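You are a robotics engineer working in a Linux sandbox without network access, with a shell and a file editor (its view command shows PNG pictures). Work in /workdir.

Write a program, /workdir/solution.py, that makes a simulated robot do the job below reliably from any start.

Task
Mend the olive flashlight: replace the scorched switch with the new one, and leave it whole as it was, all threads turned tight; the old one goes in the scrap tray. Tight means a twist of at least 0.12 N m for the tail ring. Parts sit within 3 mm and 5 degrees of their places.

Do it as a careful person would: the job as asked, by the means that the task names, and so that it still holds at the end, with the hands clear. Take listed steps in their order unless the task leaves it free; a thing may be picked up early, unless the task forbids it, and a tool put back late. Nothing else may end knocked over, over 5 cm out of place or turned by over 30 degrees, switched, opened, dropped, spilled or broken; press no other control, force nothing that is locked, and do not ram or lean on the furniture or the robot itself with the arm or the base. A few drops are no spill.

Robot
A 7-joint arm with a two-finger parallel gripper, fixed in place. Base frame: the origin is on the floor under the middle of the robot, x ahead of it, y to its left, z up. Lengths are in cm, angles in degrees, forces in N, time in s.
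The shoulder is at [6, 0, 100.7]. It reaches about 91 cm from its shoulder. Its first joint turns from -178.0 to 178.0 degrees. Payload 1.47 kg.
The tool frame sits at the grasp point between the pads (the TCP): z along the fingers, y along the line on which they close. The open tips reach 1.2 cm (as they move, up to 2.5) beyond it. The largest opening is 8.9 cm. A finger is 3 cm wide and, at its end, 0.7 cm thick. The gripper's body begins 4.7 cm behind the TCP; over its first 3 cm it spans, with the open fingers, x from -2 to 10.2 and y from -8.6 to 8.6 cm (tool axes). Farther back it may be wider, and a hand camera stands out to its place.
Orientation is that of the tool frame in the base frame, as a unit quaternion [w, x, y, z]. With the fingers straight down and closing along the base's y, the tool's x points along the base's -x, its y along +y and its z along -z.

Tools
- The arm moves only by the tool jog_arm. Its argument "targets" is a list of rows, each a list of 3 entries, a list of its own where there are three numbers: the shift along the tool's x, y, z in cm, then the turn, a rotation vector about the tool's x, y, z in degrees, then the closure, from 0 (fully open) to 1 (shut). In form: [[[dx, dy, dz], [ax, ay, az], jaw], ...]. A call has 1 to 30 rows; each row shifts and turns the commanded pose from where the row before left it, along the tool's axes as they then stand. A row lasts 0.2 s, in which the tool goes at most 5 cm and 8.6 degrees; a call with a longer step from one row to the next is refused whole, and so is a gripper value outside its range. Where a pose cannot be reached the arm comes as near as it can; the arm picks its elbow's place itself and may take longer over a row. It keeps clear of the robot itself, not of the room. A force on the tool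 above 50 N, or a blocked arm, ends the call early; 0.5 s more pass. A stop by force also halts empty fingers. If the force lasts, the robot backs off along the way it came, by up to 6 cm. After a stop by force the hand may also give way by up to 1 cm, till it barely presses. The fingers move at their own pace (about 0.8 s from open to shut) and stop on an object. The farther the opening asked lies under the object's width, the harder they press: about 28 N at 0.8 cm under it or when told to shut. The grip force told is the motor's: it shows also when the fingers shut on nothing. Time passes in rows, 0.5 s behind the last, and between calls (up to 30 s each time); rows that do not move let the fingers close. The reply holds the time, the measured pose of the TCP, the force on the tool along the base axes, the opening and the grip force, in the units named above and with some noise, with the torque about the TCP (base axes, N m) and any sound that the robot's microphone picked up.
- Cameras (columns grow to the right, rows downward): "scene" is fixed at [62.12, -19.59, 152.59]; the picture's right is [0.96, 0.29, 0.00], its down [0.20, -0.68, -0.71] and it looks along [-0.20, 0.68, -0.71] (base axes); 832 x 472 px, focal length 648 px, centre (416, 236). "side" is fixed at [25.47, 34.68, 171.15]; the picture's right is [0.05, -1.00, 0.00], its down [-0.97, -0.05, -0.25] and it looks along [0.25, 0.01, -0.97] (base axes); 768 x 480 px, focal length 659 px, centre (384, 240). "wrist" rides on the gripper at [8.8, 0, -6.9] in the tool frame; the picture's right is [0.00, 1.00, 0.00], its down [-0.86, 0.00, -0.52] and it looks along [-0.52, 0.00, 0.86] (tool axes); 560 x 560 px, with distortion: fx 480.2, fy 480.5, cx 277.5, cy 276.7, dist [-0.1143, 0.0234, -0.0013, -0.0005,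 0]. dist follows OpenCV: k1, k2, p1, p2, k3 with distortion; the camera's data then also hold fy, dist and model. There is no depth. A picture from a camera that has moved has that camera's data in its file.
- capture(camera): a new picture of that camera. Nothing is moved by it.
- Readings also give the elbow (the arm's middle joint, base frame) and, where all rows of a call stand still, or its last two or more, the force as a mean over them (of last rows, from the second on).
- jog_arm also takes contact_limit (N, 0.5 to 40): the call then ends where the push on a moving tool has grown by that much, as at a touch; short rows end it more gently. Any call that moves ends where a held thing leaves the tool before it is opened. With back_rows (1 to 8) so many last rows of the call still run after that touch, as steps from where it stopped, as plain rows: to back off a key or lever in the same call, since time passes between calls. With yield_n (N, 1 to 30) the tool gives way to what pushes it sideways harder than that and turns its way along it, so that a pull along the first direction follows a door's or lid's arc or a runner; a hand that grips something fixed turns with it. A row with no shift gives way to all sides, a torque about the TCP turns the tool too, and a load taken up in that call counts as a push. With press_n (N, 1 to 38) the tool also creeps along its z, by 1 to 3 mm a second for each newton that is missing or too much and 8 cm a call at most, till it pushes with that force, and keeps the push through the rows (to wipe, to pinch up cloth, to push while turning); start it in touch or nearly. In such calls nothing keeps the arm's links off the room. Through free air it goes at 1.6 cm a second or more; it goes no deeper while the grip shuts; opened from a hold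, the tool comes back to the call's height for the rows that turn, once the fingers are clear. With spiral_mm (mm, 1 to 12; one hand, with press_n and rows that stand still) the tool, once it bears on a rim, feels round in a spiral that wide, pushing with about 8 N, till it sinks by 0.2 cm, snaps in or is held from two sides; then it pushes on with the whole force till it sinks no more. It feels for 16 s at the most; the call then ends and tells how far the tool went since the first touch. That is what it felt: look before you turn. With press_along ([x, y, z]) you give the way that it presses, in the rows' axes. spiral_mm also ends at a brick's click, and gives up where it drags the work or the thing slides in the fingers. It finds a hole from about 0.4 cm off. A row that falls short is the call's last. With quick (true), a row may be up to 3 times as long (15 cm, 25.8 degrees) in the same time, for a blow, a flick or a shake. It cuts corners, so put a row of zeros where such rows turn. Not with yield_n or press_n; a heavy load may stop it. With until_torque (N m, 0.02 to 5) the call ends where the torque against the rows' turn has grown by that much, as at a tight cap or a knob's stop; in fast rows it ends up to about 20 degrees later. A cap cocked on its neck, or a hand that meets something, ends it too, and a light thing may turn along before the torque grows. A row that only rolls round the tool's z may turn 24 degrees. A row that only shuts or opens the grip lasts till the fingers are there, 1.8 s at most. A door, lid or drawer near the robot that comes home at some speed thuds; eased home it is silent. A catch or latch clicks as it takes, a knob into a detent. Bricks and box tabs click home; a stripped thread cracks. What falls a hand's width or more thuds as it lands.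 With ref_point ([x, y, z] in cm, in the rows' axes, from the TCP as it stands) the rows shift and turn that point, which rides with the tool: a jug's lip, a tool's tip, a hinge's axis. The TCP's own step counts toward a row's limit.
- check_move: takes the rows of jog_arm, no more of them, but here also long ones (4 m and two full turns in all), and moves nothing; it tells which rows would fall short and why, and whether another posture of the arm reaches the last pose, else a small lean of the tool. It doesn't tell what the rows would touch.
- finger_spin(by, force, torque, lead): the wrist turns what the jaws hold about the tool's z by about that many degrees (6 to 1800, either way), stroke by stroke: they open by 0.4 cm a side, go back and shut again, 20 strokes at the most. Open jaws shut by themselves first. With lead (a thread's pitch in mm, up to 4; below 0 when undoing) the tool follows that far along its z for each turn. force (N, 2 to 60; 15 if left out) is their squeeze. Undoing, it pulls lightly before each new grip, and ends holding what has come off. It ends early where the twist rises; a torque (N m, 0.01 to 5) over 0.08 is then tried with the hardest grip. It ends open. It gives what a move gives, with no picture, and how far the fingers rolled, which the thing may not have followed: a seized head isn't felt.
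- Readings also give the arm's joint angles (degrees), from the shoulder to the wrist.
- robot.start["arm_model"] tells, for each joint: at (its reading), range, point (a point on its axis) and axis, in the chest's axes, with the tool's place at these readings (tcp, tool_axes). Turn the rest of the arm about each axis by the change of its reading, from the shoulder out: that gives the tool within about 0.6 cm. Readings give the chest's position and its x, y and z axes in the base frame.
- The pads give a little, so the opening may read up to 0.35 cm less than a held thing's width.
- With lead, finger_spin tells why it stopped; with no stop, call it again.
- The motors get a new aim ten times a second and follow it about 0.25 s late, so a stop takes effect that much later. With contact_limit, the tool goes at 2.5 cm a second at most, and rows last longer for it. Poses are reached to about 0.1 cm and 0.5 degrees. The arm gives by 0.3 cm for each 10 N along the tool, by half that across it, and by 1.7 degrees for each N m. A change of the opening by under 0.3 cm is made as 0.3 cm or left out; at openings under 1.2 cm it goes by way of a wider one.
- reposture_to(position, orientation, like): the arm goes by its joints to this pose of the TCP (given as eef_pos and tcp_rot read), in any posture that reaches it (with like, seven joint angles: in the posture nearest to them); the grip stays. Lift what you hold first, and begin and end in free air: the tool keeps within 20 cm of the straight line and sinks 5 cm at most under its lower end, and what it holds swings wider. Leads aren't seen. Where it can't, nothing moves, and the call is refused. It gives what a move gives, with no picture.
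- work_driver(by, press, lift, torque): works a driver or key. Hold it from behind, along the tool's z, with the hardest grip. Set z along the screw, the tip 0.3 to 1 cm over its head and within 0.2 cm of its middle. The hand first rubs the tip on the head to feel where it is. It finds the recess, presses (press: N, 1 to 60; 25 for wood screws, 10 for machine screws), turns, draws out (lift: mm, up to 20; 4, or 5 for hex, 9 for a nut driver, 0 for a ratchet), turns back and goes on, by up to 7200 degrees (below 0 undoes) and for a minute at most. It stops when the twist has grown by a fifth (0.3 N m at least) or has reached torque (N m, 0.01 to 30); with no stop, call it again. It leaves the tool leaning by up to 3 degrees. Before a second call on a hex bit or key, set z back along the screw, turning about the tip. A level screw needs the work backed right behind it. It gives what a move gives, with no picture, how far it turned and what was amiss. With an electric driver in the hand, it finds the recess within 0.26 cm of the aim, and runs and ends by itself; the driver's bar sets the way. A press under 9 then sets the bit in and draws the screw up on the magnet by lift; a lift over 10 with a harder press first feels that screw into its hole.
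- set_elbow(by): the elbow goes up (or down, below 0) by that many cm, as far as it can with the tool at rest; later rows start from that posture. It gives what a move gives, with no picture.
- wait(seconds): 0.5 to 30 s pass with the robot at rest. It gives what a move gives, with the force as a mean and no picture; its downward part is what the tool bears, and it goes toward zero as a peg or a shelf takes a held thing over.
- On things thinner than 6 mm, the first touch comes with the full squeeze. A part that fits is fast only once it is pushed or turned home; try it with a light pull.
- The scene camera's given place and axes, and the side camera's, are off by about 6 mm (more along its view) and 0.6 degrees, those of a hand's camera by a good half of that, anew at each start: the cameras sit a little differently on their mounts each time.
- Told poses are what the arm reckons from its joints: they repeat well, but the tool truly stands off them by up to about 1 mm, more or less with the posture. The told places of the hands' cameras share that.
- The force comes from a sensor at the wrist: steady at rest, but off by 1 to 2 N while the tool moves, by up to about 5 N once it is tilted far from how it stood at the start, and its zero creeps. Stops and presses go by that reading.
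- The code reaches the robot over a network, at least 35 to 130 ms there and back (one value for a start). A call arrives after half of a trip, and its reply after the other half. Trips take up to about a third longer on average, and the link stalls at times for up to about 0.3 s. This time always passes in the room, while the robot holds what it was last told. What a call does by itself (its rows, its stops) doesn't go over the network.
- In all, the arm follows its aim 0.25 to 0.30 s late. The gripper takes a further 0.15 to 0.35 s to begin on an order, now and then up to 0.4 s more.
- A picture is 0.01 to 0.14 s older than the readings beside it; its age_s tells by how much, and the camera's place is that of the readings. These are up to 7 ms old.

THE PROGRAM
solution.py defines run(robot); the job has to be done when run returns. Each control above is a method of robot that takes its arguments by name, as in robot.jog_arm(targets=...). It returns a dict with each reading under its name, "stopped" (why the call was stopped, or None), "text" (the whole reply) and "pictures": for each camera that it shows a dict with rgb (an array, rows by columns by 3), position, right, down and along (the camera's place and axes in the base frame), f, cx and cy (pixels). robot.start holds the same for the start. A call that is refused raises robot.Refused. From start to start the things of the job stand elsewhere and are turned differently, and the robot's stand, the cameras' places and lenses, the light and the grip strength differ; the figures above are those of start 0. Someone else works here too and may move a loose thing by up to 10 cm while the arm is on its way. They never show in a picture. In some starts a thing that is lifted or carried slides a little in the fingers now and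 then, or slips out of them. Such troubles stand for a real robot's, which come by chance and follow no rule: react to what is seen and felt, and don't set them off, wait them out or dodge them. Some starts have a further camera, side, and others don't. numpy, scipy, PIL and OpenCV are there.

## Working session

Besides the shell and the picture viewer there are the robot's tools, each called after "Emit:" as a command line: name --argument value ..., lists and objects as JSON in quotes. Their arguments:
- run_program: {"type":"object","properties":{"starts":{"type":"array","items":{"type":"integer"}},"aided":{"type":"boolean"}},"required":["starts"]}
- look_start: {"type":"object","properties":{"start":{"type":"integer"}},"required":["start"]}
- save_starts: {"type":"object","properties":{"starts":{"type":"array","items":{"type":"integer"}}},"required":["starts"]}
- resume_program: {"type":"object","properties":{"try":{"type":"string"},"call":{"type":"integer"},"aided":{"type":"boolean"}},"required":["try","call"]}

Start 0 reads:
time_s: 0.0
eef_pos: [36.66, 28.21, 116.54]
tcp_rot: [0.0, -0.001, 1.0, 0.0]
contact_force: [0.0, 0.0, 0.0]
moment: [0.0, 0.0, 0.0]
opening: 8.88
finger_force: 0.0
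joint angles: [41.6, -8.9, 0.9, 93.8, 0.2, 95.1, -137.6]
elbow: [6.4, 0.5, 130.49]
chest position: [0.0, 0.0, 100.7]
chest axes: [[1.0, 0.0004, 0.0], [-0.0004, 1.0, 0.0], [0.0, 0.0, 1.0]]
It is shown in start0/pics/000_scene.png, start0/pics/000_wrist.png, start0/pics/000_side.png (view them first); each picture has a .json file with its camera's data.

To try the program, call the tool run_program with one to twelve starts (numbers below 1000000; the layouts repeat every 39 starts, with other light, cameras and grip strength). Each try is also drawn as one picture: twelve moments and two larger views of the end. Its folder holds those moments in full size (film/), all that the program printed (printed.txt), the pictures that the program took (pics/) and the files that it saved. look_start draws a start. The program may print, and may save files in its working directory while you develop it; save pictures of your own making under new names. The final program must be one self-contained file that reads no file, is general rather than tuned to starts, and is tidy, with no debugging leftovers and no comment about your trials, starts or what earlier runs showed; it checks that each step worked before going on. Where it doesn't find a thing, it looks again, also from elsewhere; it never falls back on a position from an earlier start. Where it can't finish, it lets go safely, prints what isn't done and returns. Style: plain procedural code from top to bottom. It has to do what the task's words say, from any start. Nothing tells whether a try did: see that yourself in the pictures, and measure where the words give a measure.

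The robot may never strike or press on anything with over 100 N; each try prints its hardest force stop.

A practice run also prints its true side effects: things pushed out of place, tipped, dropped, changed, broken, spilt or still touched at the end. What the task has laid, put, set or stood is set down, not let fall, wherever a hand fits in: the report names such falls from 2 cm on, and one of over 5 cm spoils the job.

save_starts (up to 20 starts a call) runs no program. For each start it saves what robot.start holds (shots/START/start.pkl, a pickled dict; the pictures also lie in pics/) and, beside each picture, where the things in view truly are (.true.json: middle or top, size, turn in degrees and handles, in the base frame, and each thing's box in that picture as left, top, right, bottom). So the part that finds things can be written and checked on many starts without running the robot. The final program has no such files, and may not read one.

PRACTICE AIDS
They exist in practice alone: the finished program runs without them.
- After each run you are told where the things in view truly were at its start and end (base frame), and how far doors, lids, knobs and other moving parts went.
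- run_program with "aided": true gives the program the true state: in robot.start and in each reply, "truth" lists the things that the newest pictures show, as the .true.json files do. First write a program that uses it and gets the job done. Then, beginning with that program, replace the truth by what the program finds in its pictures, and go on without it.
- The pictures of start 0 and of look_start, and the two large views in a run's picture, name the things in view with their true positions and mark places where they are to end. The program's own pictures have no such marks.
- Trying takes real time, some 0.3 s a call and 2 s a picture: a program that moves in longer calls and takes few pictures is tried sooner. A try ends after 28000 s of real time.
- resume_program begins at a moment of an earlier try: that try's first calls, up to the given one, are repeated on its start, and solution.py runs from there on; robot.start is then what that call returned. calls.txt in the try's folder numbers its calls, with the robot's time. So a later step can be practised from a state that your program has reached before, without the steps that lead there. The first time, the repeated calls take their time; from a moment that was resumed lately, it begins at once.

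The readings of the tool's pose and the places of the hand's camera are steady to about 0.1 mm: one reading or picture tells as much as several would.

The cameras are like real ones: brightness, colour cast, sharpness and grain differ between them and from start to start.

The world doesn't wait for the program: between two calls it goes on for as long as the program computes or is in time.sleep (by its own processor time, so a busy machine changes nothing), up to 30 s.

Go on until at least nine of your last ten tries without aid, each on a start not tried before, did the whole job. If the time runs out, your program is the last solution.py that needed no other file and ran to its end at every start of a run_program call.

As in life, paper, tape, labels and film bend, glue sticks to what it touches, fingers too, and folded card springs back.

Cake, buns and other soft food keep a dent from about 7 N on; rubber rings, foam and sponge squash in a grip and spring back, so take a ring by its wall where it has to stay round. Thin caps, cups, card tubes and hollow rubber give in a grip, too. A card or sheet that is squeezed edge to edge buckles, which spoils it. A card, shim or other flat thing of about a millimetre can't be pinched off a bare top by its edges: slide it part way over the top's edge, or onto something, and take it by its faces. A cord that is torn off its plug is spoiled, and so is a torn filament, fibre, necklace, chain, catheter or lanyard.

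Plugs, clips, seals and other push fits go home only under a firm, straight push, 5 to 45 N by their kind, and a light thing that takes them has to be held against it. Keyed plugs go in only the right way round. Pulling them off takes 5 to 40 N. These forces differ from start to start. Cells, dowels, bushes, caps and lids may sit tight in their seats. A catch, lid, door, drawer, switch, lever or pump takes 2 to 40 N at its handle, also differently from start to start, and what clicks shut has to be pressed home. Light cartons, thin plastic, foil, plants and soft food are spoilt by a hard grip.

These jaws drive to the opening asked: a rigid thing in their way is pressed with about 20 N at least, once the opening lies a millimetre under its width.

```bash
cd /workdir; ls -laR . | head -50; cat start0/pics/*.json; nproc; free -g; python3 -c "import cv2, scipy, numpy; print(cv2.__version__, scipy.__version__, numpy.__version__)"
```

```text
.:
total 16
drwxr-xr-x  4 agent agent 4096 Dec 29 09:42 .
drwxr-xr-x 22 root  root  4096 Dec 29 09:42 ..
drwxr-xr-x  2 agent agent 4096 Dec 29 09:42 pics
drwxr-xr-x  3 agent agent 4096 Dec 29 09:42 start0

./pics:
total 8
drwxr-xr-x 2 agent agent 4096 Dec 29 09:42 .
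drwxr-xr-x 4 agent agent 4096 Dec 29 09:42 ..

./start0:
total 12
drwxr-xr-x 3 agent agent 4096 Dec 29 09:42 .
drwxr-xr-x 4 agent agent 4096 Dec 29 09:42 ..
drwxr-xr-x 2 agent agent 4096 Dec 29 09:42 pics

./start0/pics:
total 1488
drwxr-xr-x 2 agent agent   4096 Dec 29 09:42 .
drwxr-xr-x 3 agent agent   4096 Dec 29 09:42 ..
-rw-r--r-- 1 agent agent    195 Jan  1  1970 000_scene.json
-rw-r--r-- 1 agent agent 538041 Jan  1  1970 000_scene.png
-rw-r--r-- 1 agent agent    196 Jan  1  1970 000_side.json
-rw-r--r-- 1 agent agent 517150 Jan  1  1970 000_side.png
-rw-r--r-- 1 agent agent    273 Jan  1  1970 000_wrist.json
-rw-r--r-- 1 agent agent 440149 Jan  1  1970 000_wrist.png
{"position": [62.12, -19.59, 152.59], "right": [0.9575, 0.2883, 0.0], "down": [0.2036, -0.6761, -0.7082], "along": [-0.2042, 0.6781, -0.706], "f": 648.4, "cx": 416.0, "cy": 236.0, "age_s": 0.026}{"position": [25.47, 34.68, 171.15], "right": [0.0477, -0.9989, 0.0], "down": [-0.9672, -0.0462, -0.2497], "along": [0.2494, 0.0119, -0.9683], "f": 659.4, "cx": 384.0, "cy": 240.0, "age_s": 0.042}{"position": [27.92, 28.14, 123.39], "right": [-0.0018, 1.0, -0.0003], "down": [0.8559, 0.0017, 0.5172], "along": [0.5172, 0.0007, -0.8559], "f": 480.2, "cx": 277.5, "cy": 276.7, "fy": 480.5, "dist": [-0.1143, 0.0234, -0.0013, -0.0005, 0], "model": "radial", "age_s": 0.03}2
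               total        used        free      shared  buff/cache   available
Mem:               3           0           3           0           0           3
Swap:              0           0           0
4.12.0 1.16.1 2.3.5
```

View /workdir/start0/pics/000_scene.png

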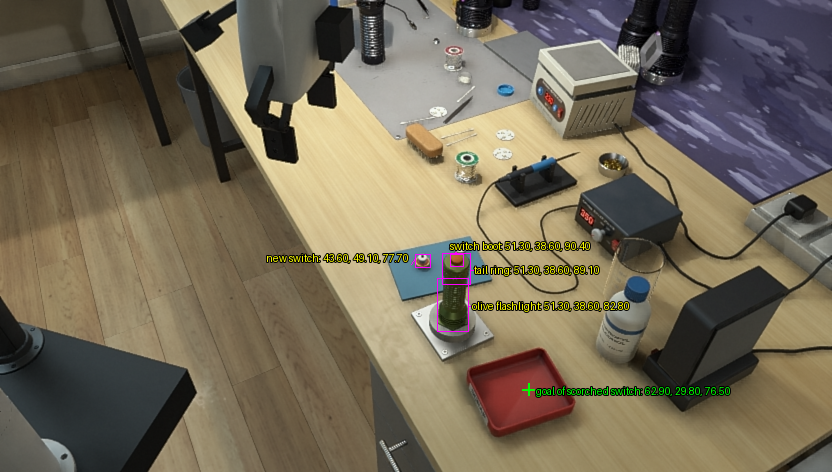

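View /workdir/start0/pics/000_wrist.png

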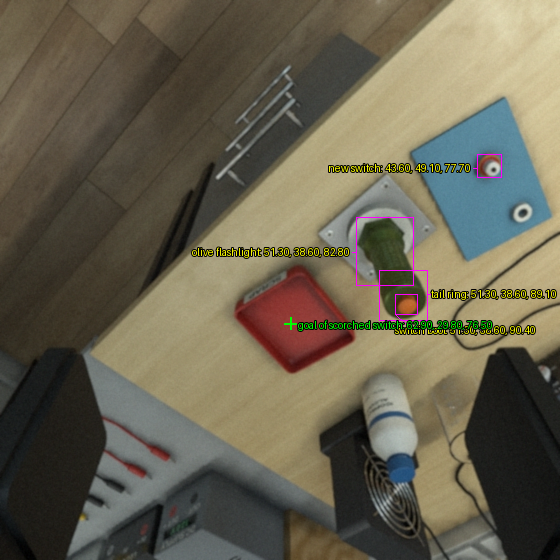

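View /workdir/start0/pics/000_side.png

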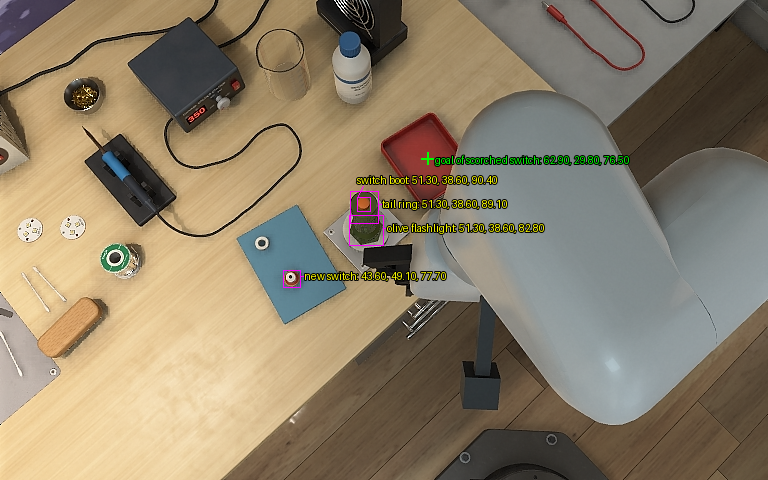

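Emit:
save_starts --starts '[0,1,2,3,4,5,6,7,8,9,10,11,12,13,14,15,16,17,18,19]'

```text
shots/0: start.pkl, pics/000_scene.true.json, pics/000_wrist.true.json, pics/000_side.true.json
shots/1: start.pkl, pics/000_scene.true.json, pics/000_wrist.true.json, pics/000_side.true.json
shots/2: start.pkl, pics/000_scene.true.json, pics/000_wrist.true.json, pics/000_side.true.json
shots/3: start.pkl, pics/000_scene.true.json, pics/000_wrist.true.json, pics/000_side.true.json
shots/4: start.pkl, pics/000_scene.true.json, pics/000_wrist.true.json, pics/000_side.true.json
shots/5: start.pkl, pics/000_scene.true.json, pics/000_wrist.true.json, pics/000_side.true.json
shots/6: start.pkl, pics/000_scene.true.json, pics/000_wrist.true.json, pics/000_side.true.json
shots/7: start.pkl, pics/000_scene.true.json, pics/000_wrist.true.json, pics/000_side.true.json
shots/8: start.pkl, pics/000_scene.true.json, pics/000_wrist.true.json, pics/000_side.true.json
shots/9: start.pkl, pics/000_scene.true.json, pics/000_wrist.true.json, pics/000_side.true.json
shots/10: start.pkl, pics/000_scene.true.json, pics/000_wrist.true.json, pics/000_side.true.json
shots/11: start.pkl, pics/000_scene.true.json, pics/000_wrist.true.json, pics/000_side.true.json
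shots/12: start.pkl, pics/000_scene.true.json, pics/000_wrist.true.json, pics/000_side.true.json
shots/13: start.pkl, pics/000_scene.true.json, pics/000_wrist.true.json, pics/000_side.true.json
shots/14: start.pkl, pics/000_scene.true.json, pics/000_wrist.true.json, pics/000_side.true.json
shots/15: start.pkl, pics/000_scene.true.json, pics/000_wrist.true.json, pics/000_side.true.json
shots/16: start.pkl, pics/000_scene.true.json, pics/000_wrist.true.json, pics/000_side.true.json
shots/17: start.pkl, pics/000_scene.true.json, pics/000_wrist.true.json, pics/000_side.true.json
shots/18: start.pkl, pics/000_scene.true.json, pics/000_wrist.true.json, pics/000_side.true.json
shots/19: start.pkl, pics/000_scene.true.json, pics/000_wrist.true.json, pics/000_side.true.json
```

```bash
cd /workdir; ls shots/0 shots/0/pics; cat shots/0/pics/000_scene.true.json; echo; cat shots/0/pics/000_wrist.true.json; echo; python3 -c "
import pickle
d=pickle.load(open('shots/0/start.pkl','rb'))
for k,v in d.items():
    if k=='pictures':
        for c,p in v.items(): print(c,{a:(b if a!='rgb' else b.shape) for a,b in p.items()})
    else: print(k,v)
"
```

```text
shots/0:
pics
start.pkl

shots/0/pics:
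000_scene.json
000_scene.png
000_scene.true.json
000_side.json
000_side.png
000_side.true.json
000_wrist.json
000_wrist.png
000_wrist.true.json
{"time_s": 0.0, "things": [{"name": "new switch", "centre": [43.6, 49.1, 77.7], "size": [2.4, 2.4, 2.1], "yaw": -76.0, "tilt": 0, "foot_top_z": [76.7, 78.7], "box": [415, 254, 430, 267]}, {"name": "switch boot", "centre": [51.3, 38.6, 90.4], "size": [2.3, 2.2, 1.5], "yaw": -45.0, "tilt": 0, "foot_top_z": [89.7, 91.2], "box": [450, 254, 463, 266]}, {"name": "tail ring", "centre": [51.3, 38.6, 89.1], "size": [3.6, 3.6, 2.5], "yaw": -45.0, "tilt": 0, "foot_top_z": [87.9, 90.4], "box": [442, 253, 470, 284]}, {"name": "scrap", "top": [62.9, 29.8, 76.5], "size": [9.4, 11.4], "yaw": -54.0}, {"name": "olive flashlight", "centre": [51.3, 38.6, 82.8], "size": [4.4, 5.1, 11.9], "yaw": -45.0, "tilt": 0, "foot_top_z": [76.9, 88.8], "box": [437, 278, 468, 331]}]}
{"time_s": 0.0, "things": [{"name": "new switch", "centre": [43.6, 49.1, 77.7], "size": [2.4, 2.4, 2.1], "yaw": -76.0, "tilt": 0, "foot_top_z": [76.7, 78.7], "box": [477, 154, 501, 177]}, {"name": "switch boot", "centre": [51.3, 38.6, 90.4], "size": [2.3, 2.2, 1.5], "yaw": -45.0, "tilt": 0, "foot_top_z": [89.7, 91.2], "box": [395, 294, 417, 314]}, {"name": "tail ring", "centre": [51.3, 38.6, 89.1], "size": [3.6, 3.6, 2.5], "yaw": -45.0, "tilt": 0, "foot_top_z": [87.9, 90.4], "box": [379, 270, 427, 320]}, {"name": "scrap", "top": [62.9, 29.8, 76.5], "size": [9.4, 11.4], "yaw": -54.0}, {"name": "olive flashlight", "centre": [51.3, 38.6, 82.8], "size": [4.4, 5.1, 11.9], "yaw": -45.0, "tilt": 0, "foot_top_z": [76.9, 88.8], "box": [356, 217, 413, 285]}]}
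stopped None
text time_s: 0.0
eef_pos: [36.66, 28.21, 116.54]
tcp_rot: [0.0, -0.001, 1.0, 0.0]
contact_force: [0.0, 0.0, 0.0]
moment: [0.0, 0.0, 0.0]
opening: 8.88
finger_force: 0.0
joint angles: [41.6, -8.9, 0.9, 93.8, 0.2, 95.1, -137.6]
elbow: [6.4, 0.5, 130.49]
chest position: [0.0, 0.0, 100.7]
chest axes: [[1.0, 0.0004, 0.0], [-0.0004, 1.0, 0.0], [0.0, 0.0, 1.0]]
time_s 0.0
eef_pos [36.66, 28.21, 116.54]
tcp_rot [0.0, -0.001, 1.0, 0.0]
contact_force [0.0, 0.0, 0.0]
moment [0.0, 0.0, 0.0]
opening 8.88
finger_force 0.0
joint angles [41.6, -8.9, 0.9, 93.8, 0.2, 95.1, -137.6]
elbow [6.4, 0.5, 130.49]
chest position [0.0, 0.0, 100.7]
chest axes [[1.0, 0.0004, 0.0], [-0.0004, 1.0, 0.0], [0.0, 0.0, 1.0]]
scene {'position': array([ 62.12, -19.59, 152.59]), 'right': array([0.9575, 0.2883, 0.    ]), 'down': array([ 0.2036, -0.6761, -0.7082]), 'along': array([-0.2042,  0.6781, -0.706 ]), 'f': 648.4, 'cx': 416.0, 'cy': 236.0, 'age_s': 0.026, 'rgb': (472, 832, 3)}
wrist {'position': array([ 27.92,  28.14, 123.39]), 'right': array([-1.8e-03,  1.0e+00, -3.0e-04]), 'down': array([0.8559, 0.0017, 0.5172]), 'along': array([ 5.172e-01,  7.000e-04, -8.559e-01]), 'f': 480.2, 'cx': 277.5, 'cy': 276.7, 'fy': 480.5, 'dist': array([-0.1143,  0.0234, -0.0013, -0.0005,  0.    ]), 'model': 'radial', 'age_s': 0.03, 'rgb': (560, 560, 3)}
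side {'position': array([ 25.47,  34.68, 171.15]), 'right': array([ 0.0477, -0.9989,  0.    ]), 'down': array([-0.9672, -0.0462, -0.2497]), 'along': array([ 0.2494,  0.0119, -0.9683]), 'f': 659.4, 'cx': 384.0, 'cy': 240.0, 'age_s': 0.042, 'rgb': (480, 768, 3)}
arm_model {'at': [41.56, -8.9, 0.9, 93.81, 0.15, 95.1, -137.59], 'range': [[-175.0, 175.0], [-116.0, 118.0], [-175.0, 175.0], [-3.0, 181.0], [-175.0, 175.0], [-95.0, 178.0], [-175.0, 175.0]], 'point': [[6.0, 0.0, 0.0], [6.0, 0.0, 0.0], [2.61, -3.01, 28.95], [6.44, 0.5, 29.76], [31.08, 23.08, 40.52], [31.08, 23.08, 40.52], [36.69, 28.21, 30.81]], 'axis': [[0.0, 0.0, 1.0], [-0.6634, 0.7482, 0.0], [-0.1157, -0.1026, 0.988], [-0.6749, 0.7379, -0.0024], [0.7348, 0.6724, 0.0887], [-0.6751, 0.7377, 0.0002], [-0.0003, 0.0, -1.0]], 'slides': [False, False, False, False, False, False, False], 'tcp': [36.68, 28.21, 15.84], 'tool_axes': [[-1.0, -0.0009, 0.0003], [-0.0009, 1.0, 0.0], [-0.0003, 0.0, -1.0]]}
```

Emit:
save_starts --starts '[20,21,22,23,24,25,26,27,28,29,30,31,32,33,34,35,36,37,38]'

```text
shots/20: start.pkl, pics/000_scene.true.json, pics/000_wrist.true.json, pics/000_side.true.json
shots/21: start.pkl, pics/000_scene.true.json, pics/000_wrist.true.json, pics/000_side.true.json
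shots/22: start.pkl, pics/000_scene.true.json, pics/000_wrist.true.json, pics/000_side.true.json
shots/23: start.pkl, pics/000_scene.true.json, pics/000_wrist.true.json, pics/000_side.true.json
shots/24: start.pkl, pics/000_scene.true.json, pics/000_wrist.true.json, pics/000_side.true.json
shots/25: start.pkl, pics/000_scene.true.json, pics/000_wrist.true.json, pics/000_side.true.json
shots/26: start.pkl, pics/000_scene.true.json, pics/000_wrist.true.json, pics/000_side.true.json
shots/27: start.pkl, pics/000_scene.true.json, pics/000_wrist.true.json, pics/000_side.true.json
shots/28: start.pkl, pics/000_scene.true.json, pics/000_wrist.true.json, pics/000_side.true.json
shots/29: start.pkl, pics/000_scene.true.json, pics/000_wrist.true.json, pics/000_side.true.json
shots/30: start.pkl, pics/000_scene.true.json, pics/000_wrist.true.json, pics/000_side.true.json
shots/31: start.pkl, pics/000_scene.true.json, pics/000_wrist.true.json, pics/000_side.true.json
shots/32: start.pkl, pics/000_scene.true.json, pics/000_wrist.true.json, pics/000_side.true.json
shots/33: start.pkl, pics/000_scene.true.json, pics/000_wrist.true.json, pics/000_side.true.json
shots/34: start.pkl, pics/000_scene.true.json, pics/000_wrist.true.json, pics/000_side.true.json
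shots/35: start.pkl, pics/000_scene.true.json, pics/000_wrist.true.json, pics/000_side.true.json
shots/36: start.pkl, pics/000_scene.true.json, pics/000_wrist.true.json, pics/000_side.true.json
shots/37: start.pkl, pics/000_scene.true.json, pics/000_wrist.true.json, pics/000_side.true.json
shots/38: start.pkl, pics/000_scene.true.json, pics/000_wrist.true.json, pics/000_side.true.json
```

```bash
cd /workdir; python3 -c "
import pickle,json,glob
for s in range(39):
    d=pickle.load(open(f'shots/{s}/start.pkl','rb'))
    T={}
    for f in glob.glob(f'shots/{s}/pics/*.true.json'):
        for t in json.load(open(f))['things']: T[t['name']]=t
    print(s,d['eef_pos'],d['tcp_rot'],d['joint angles'],list(d['pictures']), d['chest position'])
    for n,t in sorted(T.items()): print('    ',n,t.get('centre',t.get('top')),t['size'],t['yaw'],t.get('tilt'),t.get('foot_top_z'))
"
```

```text
0 [36.66, 28.21, 116.54] [0.0, -0.001, 1.0, 0.0] [41.6, -8.9, 0.9, 93.8, 0.2, 95.1, -137.6] ['scene', 'wrist', 'side'] [0.0, 0.0, 100.7]
     new switch [43.6, 49.1, 77.7] [2.4, 2.4, 2.1] -76.0 0 [76.7, 78.7]
     olive flashlight [51.3, 38.6, 82.8] [4.4, 5.1, 11.9] -45.0 0 [76.9, 88.8]
     scrap [62.9, 29.8, 76.5] [9.4, 11.4] -54.0 None None
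     switch boot [51.3, 38.6, 90.4] [2.3, 2.2, 1.5] -45.0 0 [89.7, 91.2]
     tail ring [51.3, 38.6, 89.1] [3.6, 3.6, 2.5] -45.0 0 [87.9, 90.4]
1 [14.34, 32.98, 109.22] [0.0, -0.002, 1.0, 0.0] [75.5, -26.5, 0.2, 121.6, 0.1, 84.9, -104.5] ['scene', 'wrist', 'side'] [-0.03, 0.0, 100.71]
     new switch [46.2, 27.8, 77.1] [2.4, 2.4, 2.1] 175.0 34 [75.3, 78.9]
     scrap [64.1, 13.8, 76.5] [9.4, 11.4] -57.0 None None
     switch boot [58.3, 24.4, 90.4] [2.3, 2.2, 1.5] -45.0 0 [89.7, 91.2]
     tail ring [58.3, 24.4, 89.1] [3.6, 3.6, 2.5] -45.0 0 [87.9, 90.4]
2 [39.15, 1.1, 116.7] [0.0, 0.001, 1.0, 0.001] [84.9, -48.4, -43.0, 104.8, -33.1, 110.9, -140.0] ['scene', 'wrist', 'side'] [-0.01, -0.01, 100.72]
     new switch [57.5, 27.4, 77.1] [2.4, 2.4, 2.1] -18.0 33 [75.4, 78.8]
     scrap [62.4, 20.8, 76.5] [9.4, 11.4] -44.0 None None
     switch boot [51.3, 31.5, 90.4] [2.3, 2.2, 1.5] -45.0 0 [89.7, 91.2]
     tail ring [51.3, 31.5, 89.1] [3.6, 3.6, 2.5] -45.0 0 [87.9, 90.4]
3 [38.34, 8.04, 108.59] [0.001, -0.002, 1.0, 0.0] [66.9, -38.2, -36.5, 122.8, -21.7, 89.4, -143.2] ['scene', 'wrist', 'side'] [-0.0, -0.0, 100.71]
     new switch [53.5, 62.0, 77.1] [2.4, 2.4, 2.1] -29.0 33 [75.6, 78.6]
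     scrap [65.2, 35.5, 76.5] [9.4, 11.4] -42.0 None None
     switch boot [54.8, 42.1, 90.4] [2.3, 2.2, 1.5] -45.0 0 [89.7, 91.2]
     tail ring [54.8, 42.1, 89.1] [3.6, 3.6, 2.5] -45.0 0 [87.9, 90.4]
4 [37.18, 12.19, 114.34] [-0.001, 0.0, 1.0, 0.0] [69.0, -32.3, -31.8, 111.6, -16.4, 96.4, -140.5] ['scene', 'wrist', 'side'] [-0.01, -0.02, 100.7]
     new switch [68.6, 37.9, 77.1] [2.4, 2.4, 2.1] -76.0 0 [76.1, 78.2]
     olive flashlight [54.8, 35.0, 82.8] [4.4, 5.1, 11.9] -45.0 0 [76.9, 88.8]
     scrap [64.5, 25.4, 76.5] [9.4, 11.4] -56.0 None None
     switch boot [54.8, 35.0, 90.4] [2.3, 2.2, 1.5] -45.0 0 [89.7, 91.2]
     tail ring [54.8, 35.0, 89.1] [3.6, 3.6, 2.5] -45.0 0 [87.9, 90.4]
5 [35.48, 36.46, 117.17] [0.0, -0.001, 1.0, 0.0] [50.6, 2.1, 0.4, 80.6, 0.0, 97.4, -129.0] ['scene', 'wrist', 'side'] [0.01, 0.0, 100.69]
     new switch [46.0, 39.7, 77.1] [2.4, 2.4, 2.1] 104.0 0 [76.1, 78.1]
     olive flashlight [51.2, 45.6, 82.8] [4.4, 5.1, 11.9] -45.0 0 [76.9, 88.8]
     scrap [58.3, 35.5, 76.5] [9.4, 11.4] -59.0 None None
     switch boot [51.2, 45.6, 90.4] [2.3, 2.2, 1.5] -45.0 0 [89.7, 91.2]
     tail ring [51.2, 45.6, 89.1] [3.6, 3.6, 2.5] -45.0 0 [87.9, 90.4]
6 [6.79, 46.75, 117.11] [0.0, 0.0, 1.0, 0.0] [88.4, 1.7, 0.6, 81.1, 0.0, 97.2, -91.0] ['scene', 'wrist', 'side'] [0.0, -0.01, 100.7]
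     new switch [37.3, 57.5, 77.1] [2.4, 2.4, 2.1] -99.0 0 [76.1, 78.1]
     scrap [67.2, 32.0, 76.5] [9.4, 11.4] -41.0 None None
     switch boot [54.8, 42.1, 90.4] [2.3, 2.2, 1.5] -45.0 0 [89.7, 91.2]
     tail ring [54.8, 42.1, 89.1] [3.6, 3.6, 2.5] -45.0 0 [87.9, 90.4]
7 [37.26, 38.28, 108.02] [0.001, 0.0, 1.0, 0.0] [50.3, 3.1, 0.4, 94.8, -0.1, 82.1, -129.2] ['scene', 'wrist', 'side'] [0.02, -0.02, 100.69]
     nail brush [42.0, 65.4, 77.8] [9.5, 3.6, 3.4] -40.0 0 [76.1, 79.5]
     new switch [56.8, 15.9, 77.1] [2.4, 2.4, 2.1] -48.0 0 [76.1, 78.2]
     olive flashlight [58.3, 24.4, 82.8] [4.4, 5.1, 11.9] -45.0 0 [76.9, 88.8]
     repair board [47.7, 36.9, 76.8] [10.4, 15.0, 1.4] -14.0 0 [76.1, 77.5]
     scrap [67.4, 10.2, 76.5] [9.4, 11.4] -41.0 None None
     solder spool [52.1, 59.7, 78.2] [4.6, 4.1, 4.3] -15.0 0 [76.1, 80.4]
     soldering iron [65.3, 61.1, 80.7] [18.2, 1.5, 1.5] 45.0 0 [79.9, 81.4]Traceback (most recent call last):
  File "<string>", line 9, in <module>
    for n,t in sorted(T.items()): print('    ',n,t.get('centre',t.get('top')),t['size'],t['yaw'],t.get('tilt'),t.get('foot_top_z'))
                                                                              ~^^^^^^^^
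KeyError: 'size'
```

```bash
cd /workdir; python3 -c "
import pickle,json,glob
keep=['new switch','olive flashlight','scrap','switch boot','tail ring']
names=set()
for s in range(39):
    d=pickle.load(open(f'shots/{s}/start.pkl','rb'))
    T={}
    for f in glob.glob(f'shots/{s}/pics/*.true.json'):
        for t in json.load(open(f))['things']: T[t['name']]=t
    names|=set(T)
    g=lambda n:(T[n].get('centre',T[n].get('top')),T[n].get('yaw'),T[n].get('tilt')) if n in T else None
    print(s,d['eef_pos'],len(d['pictures']),'ring',g('tail ring'),'new',g('new switch'),'scrap',g('scrap'), len(T))
print(names)
"; cat shots/7/pics/000_scene.true.json
```

```text
0 [36.66, 28.21, 116.54] 3 ring ([51.3, 38.6, 89.1], -45.0, 0) new ([43.6, 49.1, 77.7], -76.0, 0) scrap ([62.9, 29.8, 76.5], -54.0, None) 5
1 [14.34, 32.98, 109.22] 3 ring ([58.3, 24.4, 89.1], -45.0, 0) new ([46.2, 27.8, 77.1], 175.0, 34) scrap ([64.1, 13.8, 76.5], -57.0, None) 4
2 [39.15, 1.1, 116.7] 3 ring ([51.3, 31.5, 89.1], -45.0, 0) new ([57.5, 27.4, 77.1], -18.0, 33) scrap ([62.4, 20.8, 76.5], -44.0, None) 4
3 [38.34, 8.04, 108.59] 3 ring ([54.8, 42.1, 89.1], -45.0, 0) new ([53.5, 62.0, 77.1], -29.0, 33) scrap ([65.2, 35.5, 76.5], -42.0, None) 4
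4 [37.18, 12.19, 114.34] 3 ring ([54.8, 35.0, 89.1], -45.0, 0) new ([68.6, 37.9, 77.1], -76.0, 0) scrap ([64.5, 25.4, 76.5], -56.0, None) 5
5 [35.48, 36.46, 117.17] 3 ring ([51.2, 45.6, 89.1], -45.0, 0) new ([46.0, 39.7, 77.1], 104.0, 0) scrap ([58.3, 35.5, 76.5], -59.0, None) 5
6 [6.79, 46.75, 117.11] 3 ring ([54.8, 42.1, 89.1], -45.0, 0) new ([37.3, 57.5, 77.1], -99.0, 0) scrap ([67.2, 32.0, 76.5], -41.0, None) 4
7 [37.26, 38.28, 108.02] 3 ring ([58.3, 24.4, 89.1], -45.0, 0) new ([56.8, 15.9, 77.1], -48.0, 0) scrap ([67.4, 10.2, 76.5], -41.0, None) 10
8 [42.61, 4.48, 113.69] 3 ring ([65.4, 31.5, 89.1], -45.0, 0) new ([63.4, 21.9, 77.1], -49.0, 0) scrap ([75.3, 16.7, 76.5], -58.0, None) 4
9 [14.36, 48.1, 112.83] 3 ring ([51.2, 45.6, 89.1], -45.0, 0) new ([39.1, 57.1, 77.7], 175.0, 0) scrap ([59.9, 35.4, 76.5], -37.0, None) 4
10 [31.52, -5.83, 115.13] 3 ring ([65.4, 31.5, 89.1], -45.0, 0) new ([56.7, 42.8, 77.7], 103.0, 0) scrap ([76.2, 24.6, 76.5], -51.0, None) 4
11 [34.09, 21.8, 111.28] 3 ring ([54.8, 28.0, 89.1], -45.0, 0) new ([44.3, 29.1, 77.2], -32.0, 46) scrap ([67.1, 15.7, 76.5], -55.0, None) 6
12 [15.66, 49.22, 110.95] 3 ring ([51.2, 45.6, 89.1], -45.0, 0) new ([54.6, 55.8, 77.1], -107.0, 0) scrap ([65.7, 38.8, 76.5], -62.0, None) 5
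13 [38.92, -4.59, 114.2] 3 ring ([51.3, 38.6, 89.1], -45.0, 0) new ([61.0, 41.0, 77.1], 105.0, 0) scrap ([64.4, 29.6, 76.5], -75.0, None) 4
14 [38.56, 11.52, 109.73] 3 ring ([58.3, 24.4, 89.1], -45.0, 0) new ([57.9, 39.0, 77.1], -125.0, 0) scrap ([71.9, 18.2, 76.5], -23.0, None) 6
15 [37.25, 38.29, 106.93] 3 ring ([40.7, 35.0, 89.1], -45.0, 0) new ([27.4, 47.7, 77.7], 44.0, 0) scrap ([51.9, 28.5, 76.5], -36.0, None) 16
16 [36.04, 39.41, 110.68] 3 ring ([61.9, 28.0, 89.1], -45.0, 0) new ([46.3, 42.9, 77.1], 3.0, 0) scrap ([70.4, 16.4, 76.5], -52.0, None) 8
17 [34.47, 30.87, 110.76] 3 ring ([54.8, 42.1, 89.1], -45.0, 0) new ([34.5, 58.8, 77.1], 93.0, 0) scrap ([69.2, 32.0, 76.5], -70.0, None) 6
18 [46.18, -10.71, 111.56] 3 ring ([58.3, 31.5, 89.1], -45.0, 0) new ([45.2, 37.3, 77.7], 144.0, 0) scrap ([68.1, 18.3, 76.5], -9.0, None) 4
19 [36.07, 17.78, 115.65] 3 ring ([44.2, 31.5, 89.1], -45.0, 0) new ([38.5, 40.9, 77.1], -126.0, 1) scrap ([56.4, 19.3, 76.5], -30.0, None) 7
20 [35.2, -7.71, 109.72] 3 ring ([58.3, 38.6, 89.1], -45.0, 0) new ([52.7, 32.8, 77.1], -55.0, 0) scrap ([72.9, 32.2, 76.5], -56.0, None) 4
21 [23.04, 45.66, 114.91] 3 ring ([47.7, 35.0, 89.1], -45.0, 0) new ([49.8, 42.1, 77.1], 170.0, 0) scrap ([60.1, 27.0, 76.5], -69.0, None) 6
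22 [18.45, 38.88, 109.83] 3 ring ([58.3, 38.6, 89.1], -45.0, 0) new ([37.3, 55.7, 77.1], -129.0, 0) scrap ([70.8, 31.3, 76.5], -64.0, None) 4
23 [38.13, 8.9, 113.37] 3 ring ([54.8, 20.9, 89.1], -45.0, 0) new ([63.7, 27.6, 77.1], -66.0, 0) scrap ([68.2, 16.8, 76.5], -30.0, None) 5
24 [38.39, 7.87, 116.53] 3 ring ([51.3, 38.6, 89.1], -45.0, 0) new ([39.2, 48.9, 77.7], -5.0, 0) scrap ([59.6, 26.1, 76.5], -28.0, None) 4
25 [35.16, 40.17, 113.8] 3 ring ([58.3, 38.6, 89.1], -45.0, 0) new ([54.2, 43.1, 77.1], 62.0, 0) scrap ([69.4, 27.3, 76.5], -20.0, None) 6
26 [36.2, 28.83, 108.82] 3 ring ([47.7, 35.0, 89.1], -45.0, 0) new ([54.2, 45.2, 77.1], 47.0, 0) scrap ([61.6, 27.1, 76.5], -28.0, None) 8
27 [32.88, -16.93, 116.4] 3 ring ([68.5, -9.0, 89.1], -90.0, 0) new ([73.7, -14.9, 77.1], -145.0, 0) scrap ([65.1, -25.1, 76.5], -93.0, None) 4
28 [40.74, 26.76, 109.4] 3 ring ([54.8, 35.0, 89.1], -45.0, 0) new ([33.6, 45.0, 77.1], -25.0, 0) scrap ([63.2, 21.9, 76.5], -44.0, None) 8
29 [36.49, 14.15, 113.99] 3 ring ([47.7, 35.0, 89.1], -45.0, 0) new ([44.8, 53.0, 77.1], 125.0, 0) scrap ([56.8, 25.2, 76.5], -31.0, None) 6
30 [34.38, 31.11, 115.73] 3 ring ([44.2, 38.6, 89.1], -45.0, 0) new ([39.2, 48.1, 77.7], 152.0, 0) scrap ([54.8, 26.3, 76.5], -58.0, None) 8
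31 [33.14, 33.24, 116.08] 3 ring ([58.3, 31.5, 89.1], -45.0, 0) new ([58.0, 41.3, 77.1], -83.0, 0) scrap ([70.2, 22.2, 76.5], -12.0, None) 6
32 [38.33, -7.87, 110.67] 3 ring ([54.8, 28.0, 89.1], -45.0, 0) new ([52.5, 45.9, 77.1], -19.0, 0) scrap ([68.1, 23.1, 76.5], -46.0, None) 4
33 [34.45, 30.93, 113.11] 3 ring ([51.3, 38.5, 89.1], -45.0, 0) new ([46.7, 60.7, 77.1], 137.0, 0) scrap ([59.4, 26.0, 76.5], -40.0, None) 7
34 [14.86, 43.8, 115.04] 3 ring ([61.9, 35.0, 89.1], -45.0, 0) new ([54.4, 43.7, 77.7], 41.0, 0) scrap ([73.7, 22.8, 76.5], -21.0, None) 4
35 [38.98, 3.67, 115.99] 3 ring ([40.7, 35.0, 89.1], -45.0, 0) new ([47.1, 44.3, 77.1], 148.0, 0) scrap ([50.8, 22.1, 76.5], -72.0, None) 5
36 [15.74, 34.67, 107.39] 3 ring ([54.8, 35.0, 89.1], -45.0, 0) new ([59.1, 22.0, 77.1], 152.0, 0) scrap ([69.9, 30.6, 76.5], -51.0, None) 5
37 [30.72, 32.43, 106.71] 3 ring ([51.3, 31.5, 89.1], -45.0, 0) new ([53.6, 44.7, 77.1], 79.0, 33) scrap ([62.9, 19.3, 76.5], -38.0, None) 6
38 [45.25, -7.2, 112.35] 3 ring ([61.9, 35.0, 89.1], -45.0, 0) new ([48.3, 59.8, 77.1], -3.0, 0) scrap ([72.6, 25.9, 76.5], -37.0, None) 4
{'olive flashlight', 'solder station heat dial', 'scrap', 'repair board', 'fume fan rotor', 'switch boot', 'lab beaker', 'new switch', 'soldering iron cord', 'alcohol bottle cap', 'solder station power switch', 'soldering iron', 'tail ring', 'solder spool', 'scrap tray', 'nail brush', 'alcohol bottle'}
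{"time_s": 0.0, "things": [{"name": "new switch", "centre": [56.8, 15.9, 77.1], "size": [2.4, 2.4, 2.1], "yaw": -48.0, "tilt": 0, "foot_top_z": [76.1, 78.2], "box": [453, 341, 470, 357]}, {"name": "switch boot", "centre": [58.3, 24.4, 90.4], "size": [2.3, 2.2, 1.5], "yaw": -45.0, "tilt": 0, "foot_top_z": [89.7, 91.2], "box": [496, 239, 509, 251]}, {"name": "tail ring", "centre": [58.3, 24.4, 89.1], "size": [3.6, 3.6, 2.5], "yaw": -45.0, "tilt": 0, "foot_top_z": [87.9, 90.4], "box": [488, 238, 515, 269]}, {"name": "scrap", "top": [67.4, 10.2, 76.5], "size": [9.4, 11.4], "yaw": -41.0}, {"name": "repair board", "centre": [47.7, 36.9, 76.8], "size": [10.4, 15.0, 1.4], "yaw": -14.0, "tilt": 0, "foot_top_z": [76.1, 77.5], "box": [413, 209, 516, 282]}, {"name": "olive flashlight", "centre": [58.3, 24.4, 82.8], "size": [4.4, 5.1, 11.9], "yaw": -45.0, "tilt": 0, "foot_top_z": [76.9, 88.8], "box": [479, 262, 512, 318]}, {"name": "solder spool", "centre": [52.1, 59.7, 78.2], "size": [4.6, 4.1, 4.3], "yaw": -15.0, "tilt": 0, "foot_top_z": [76.1, 80.4], "box": [524, 155, 550, 187]}, {"name": "nail brush", "centre": [42.0, 65.4, 77.8], "size": [9.5, 3.6, 3.4], "yaw": -40.0, "tilt": 0, "foot_top_z": [76.1, 79.5], "box": [483, 126, 517, 162]}, {"name": "soldering iron", "centre": [65.3, 61.1, 80.7], "size": [18.2, 1.5, 1.5], "yaw": 45.0, "tilt": 0, "foot_top_z": [79.9, 81.4], "box": [565, 168, 655, 188]}, {"name": "soldering iron cord", "centre": [66.7, 45.6, 76.7], "corners": [[74.5, 55.6, 77.8], [57.9, 53.8, 80.3], [64.3, 39.5, 76.3], [74.8, 37.3, 76.3]], "top_z": 80.7, "box": [538, 184, 643, 301]}]}
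```

```bash
cd /workdir; mkdir -p dev; cat > dev/mont.py <<'E'
import pickle,cv2,numpy as np,sys
ims=[]
for s in range(39):
    d=pickle.load(open(f'shots/{s}/start.pkl','rb'))
    im=d['pictures']['scene']['rgb'][:,:,::-1].copy()
    im=cv2.resize(im,(624,354),interpolation=cv2.INTER_AREA)
    cv2.putText(im,str(s),(5,25),0,0.8,(0,255,255),2)
    ims.append(im)
ims+= [np.zeros_like(ims[0])]*9
for k in range(4):
    g=ims[k*12:k*12+12]
    cv2.imwrite(f'dev/m{k}.jpg',np.vstack([np.hstack(g[i*3:i*3+3]) for i in range(4)]),[1,90])
E
python3 dev/mont.py
```

```text
(no output)
```

View /workdir/dev/m0.jpg

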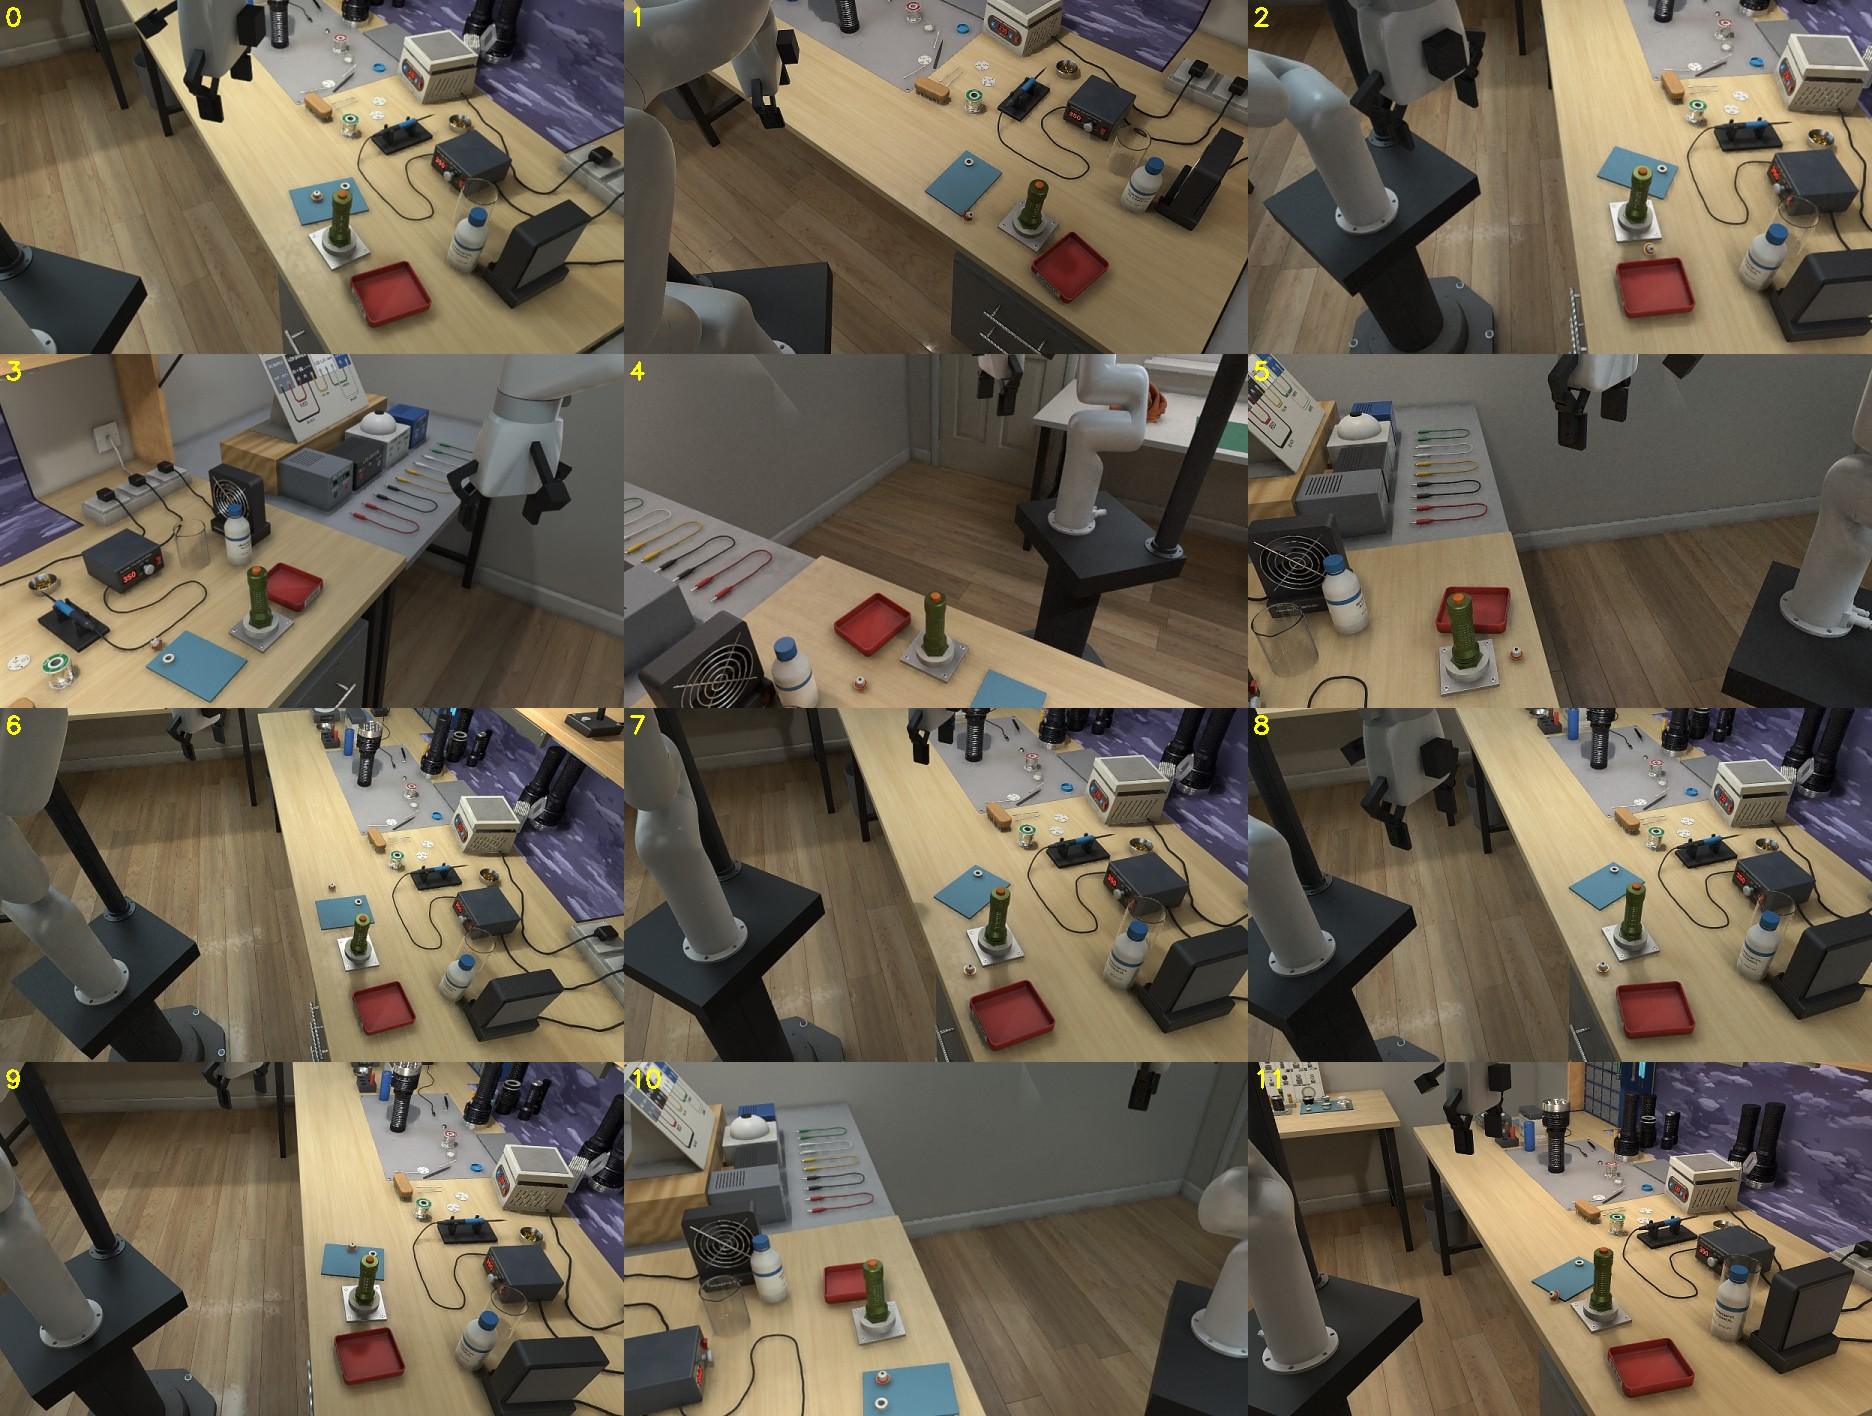

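```bash
cd /workdir; cat > dev/crops.py <<'E'
import pickle,cv2,numpy as np,sys,json
name=sys.argv[1]; R=int(sys.argv[2]); S=int(sys.argv[3])
ims=[]
for s in range(39):
    d=pickle.load(open(f'shots/{s}/start.pkl','rb'))
    best=None
    for c in d['pictures']:
        for t in json.load(open(f'shots/{s}/pics/000_{c}.true.json'))['things']:
            if t['name']==name and 'box' in t:
                b=t['box']; a=(b[2]-b[0])*(b[3]-b[1])
                if best is None or a>best[0]: best=(a,c,b,t)
    if best is None: continue
    a,c,b,t=best
    im=d['pictures'][c]['rgb'][:,:,::-1].copy()
    cr=cv2.getRectSubPix(im,(2*R,2*R),((b[0]+b[2])/2,(b[1]+b[3])/2))
    cr=cv2.resize(cr,(S,S),interpolation=cv2.INTER_CUBIC)
    cv2.putText(cr,f"{s} {c} t{t['tilt']}",(3,15),0,0.5,(0,255,255),1)
    ims.append(cr)
while len(ims)%8: ims.append(np.zeros_like(ims[0]))
cv2.imwrite('dev/c.jpg',np.vstack([np.hstack(ims[i:i+8]) for i in range(0,len(ims),8)]),[1,92])
E
python3 dev/crops.py "new switch" 28 200
```

```text
(no output)
```

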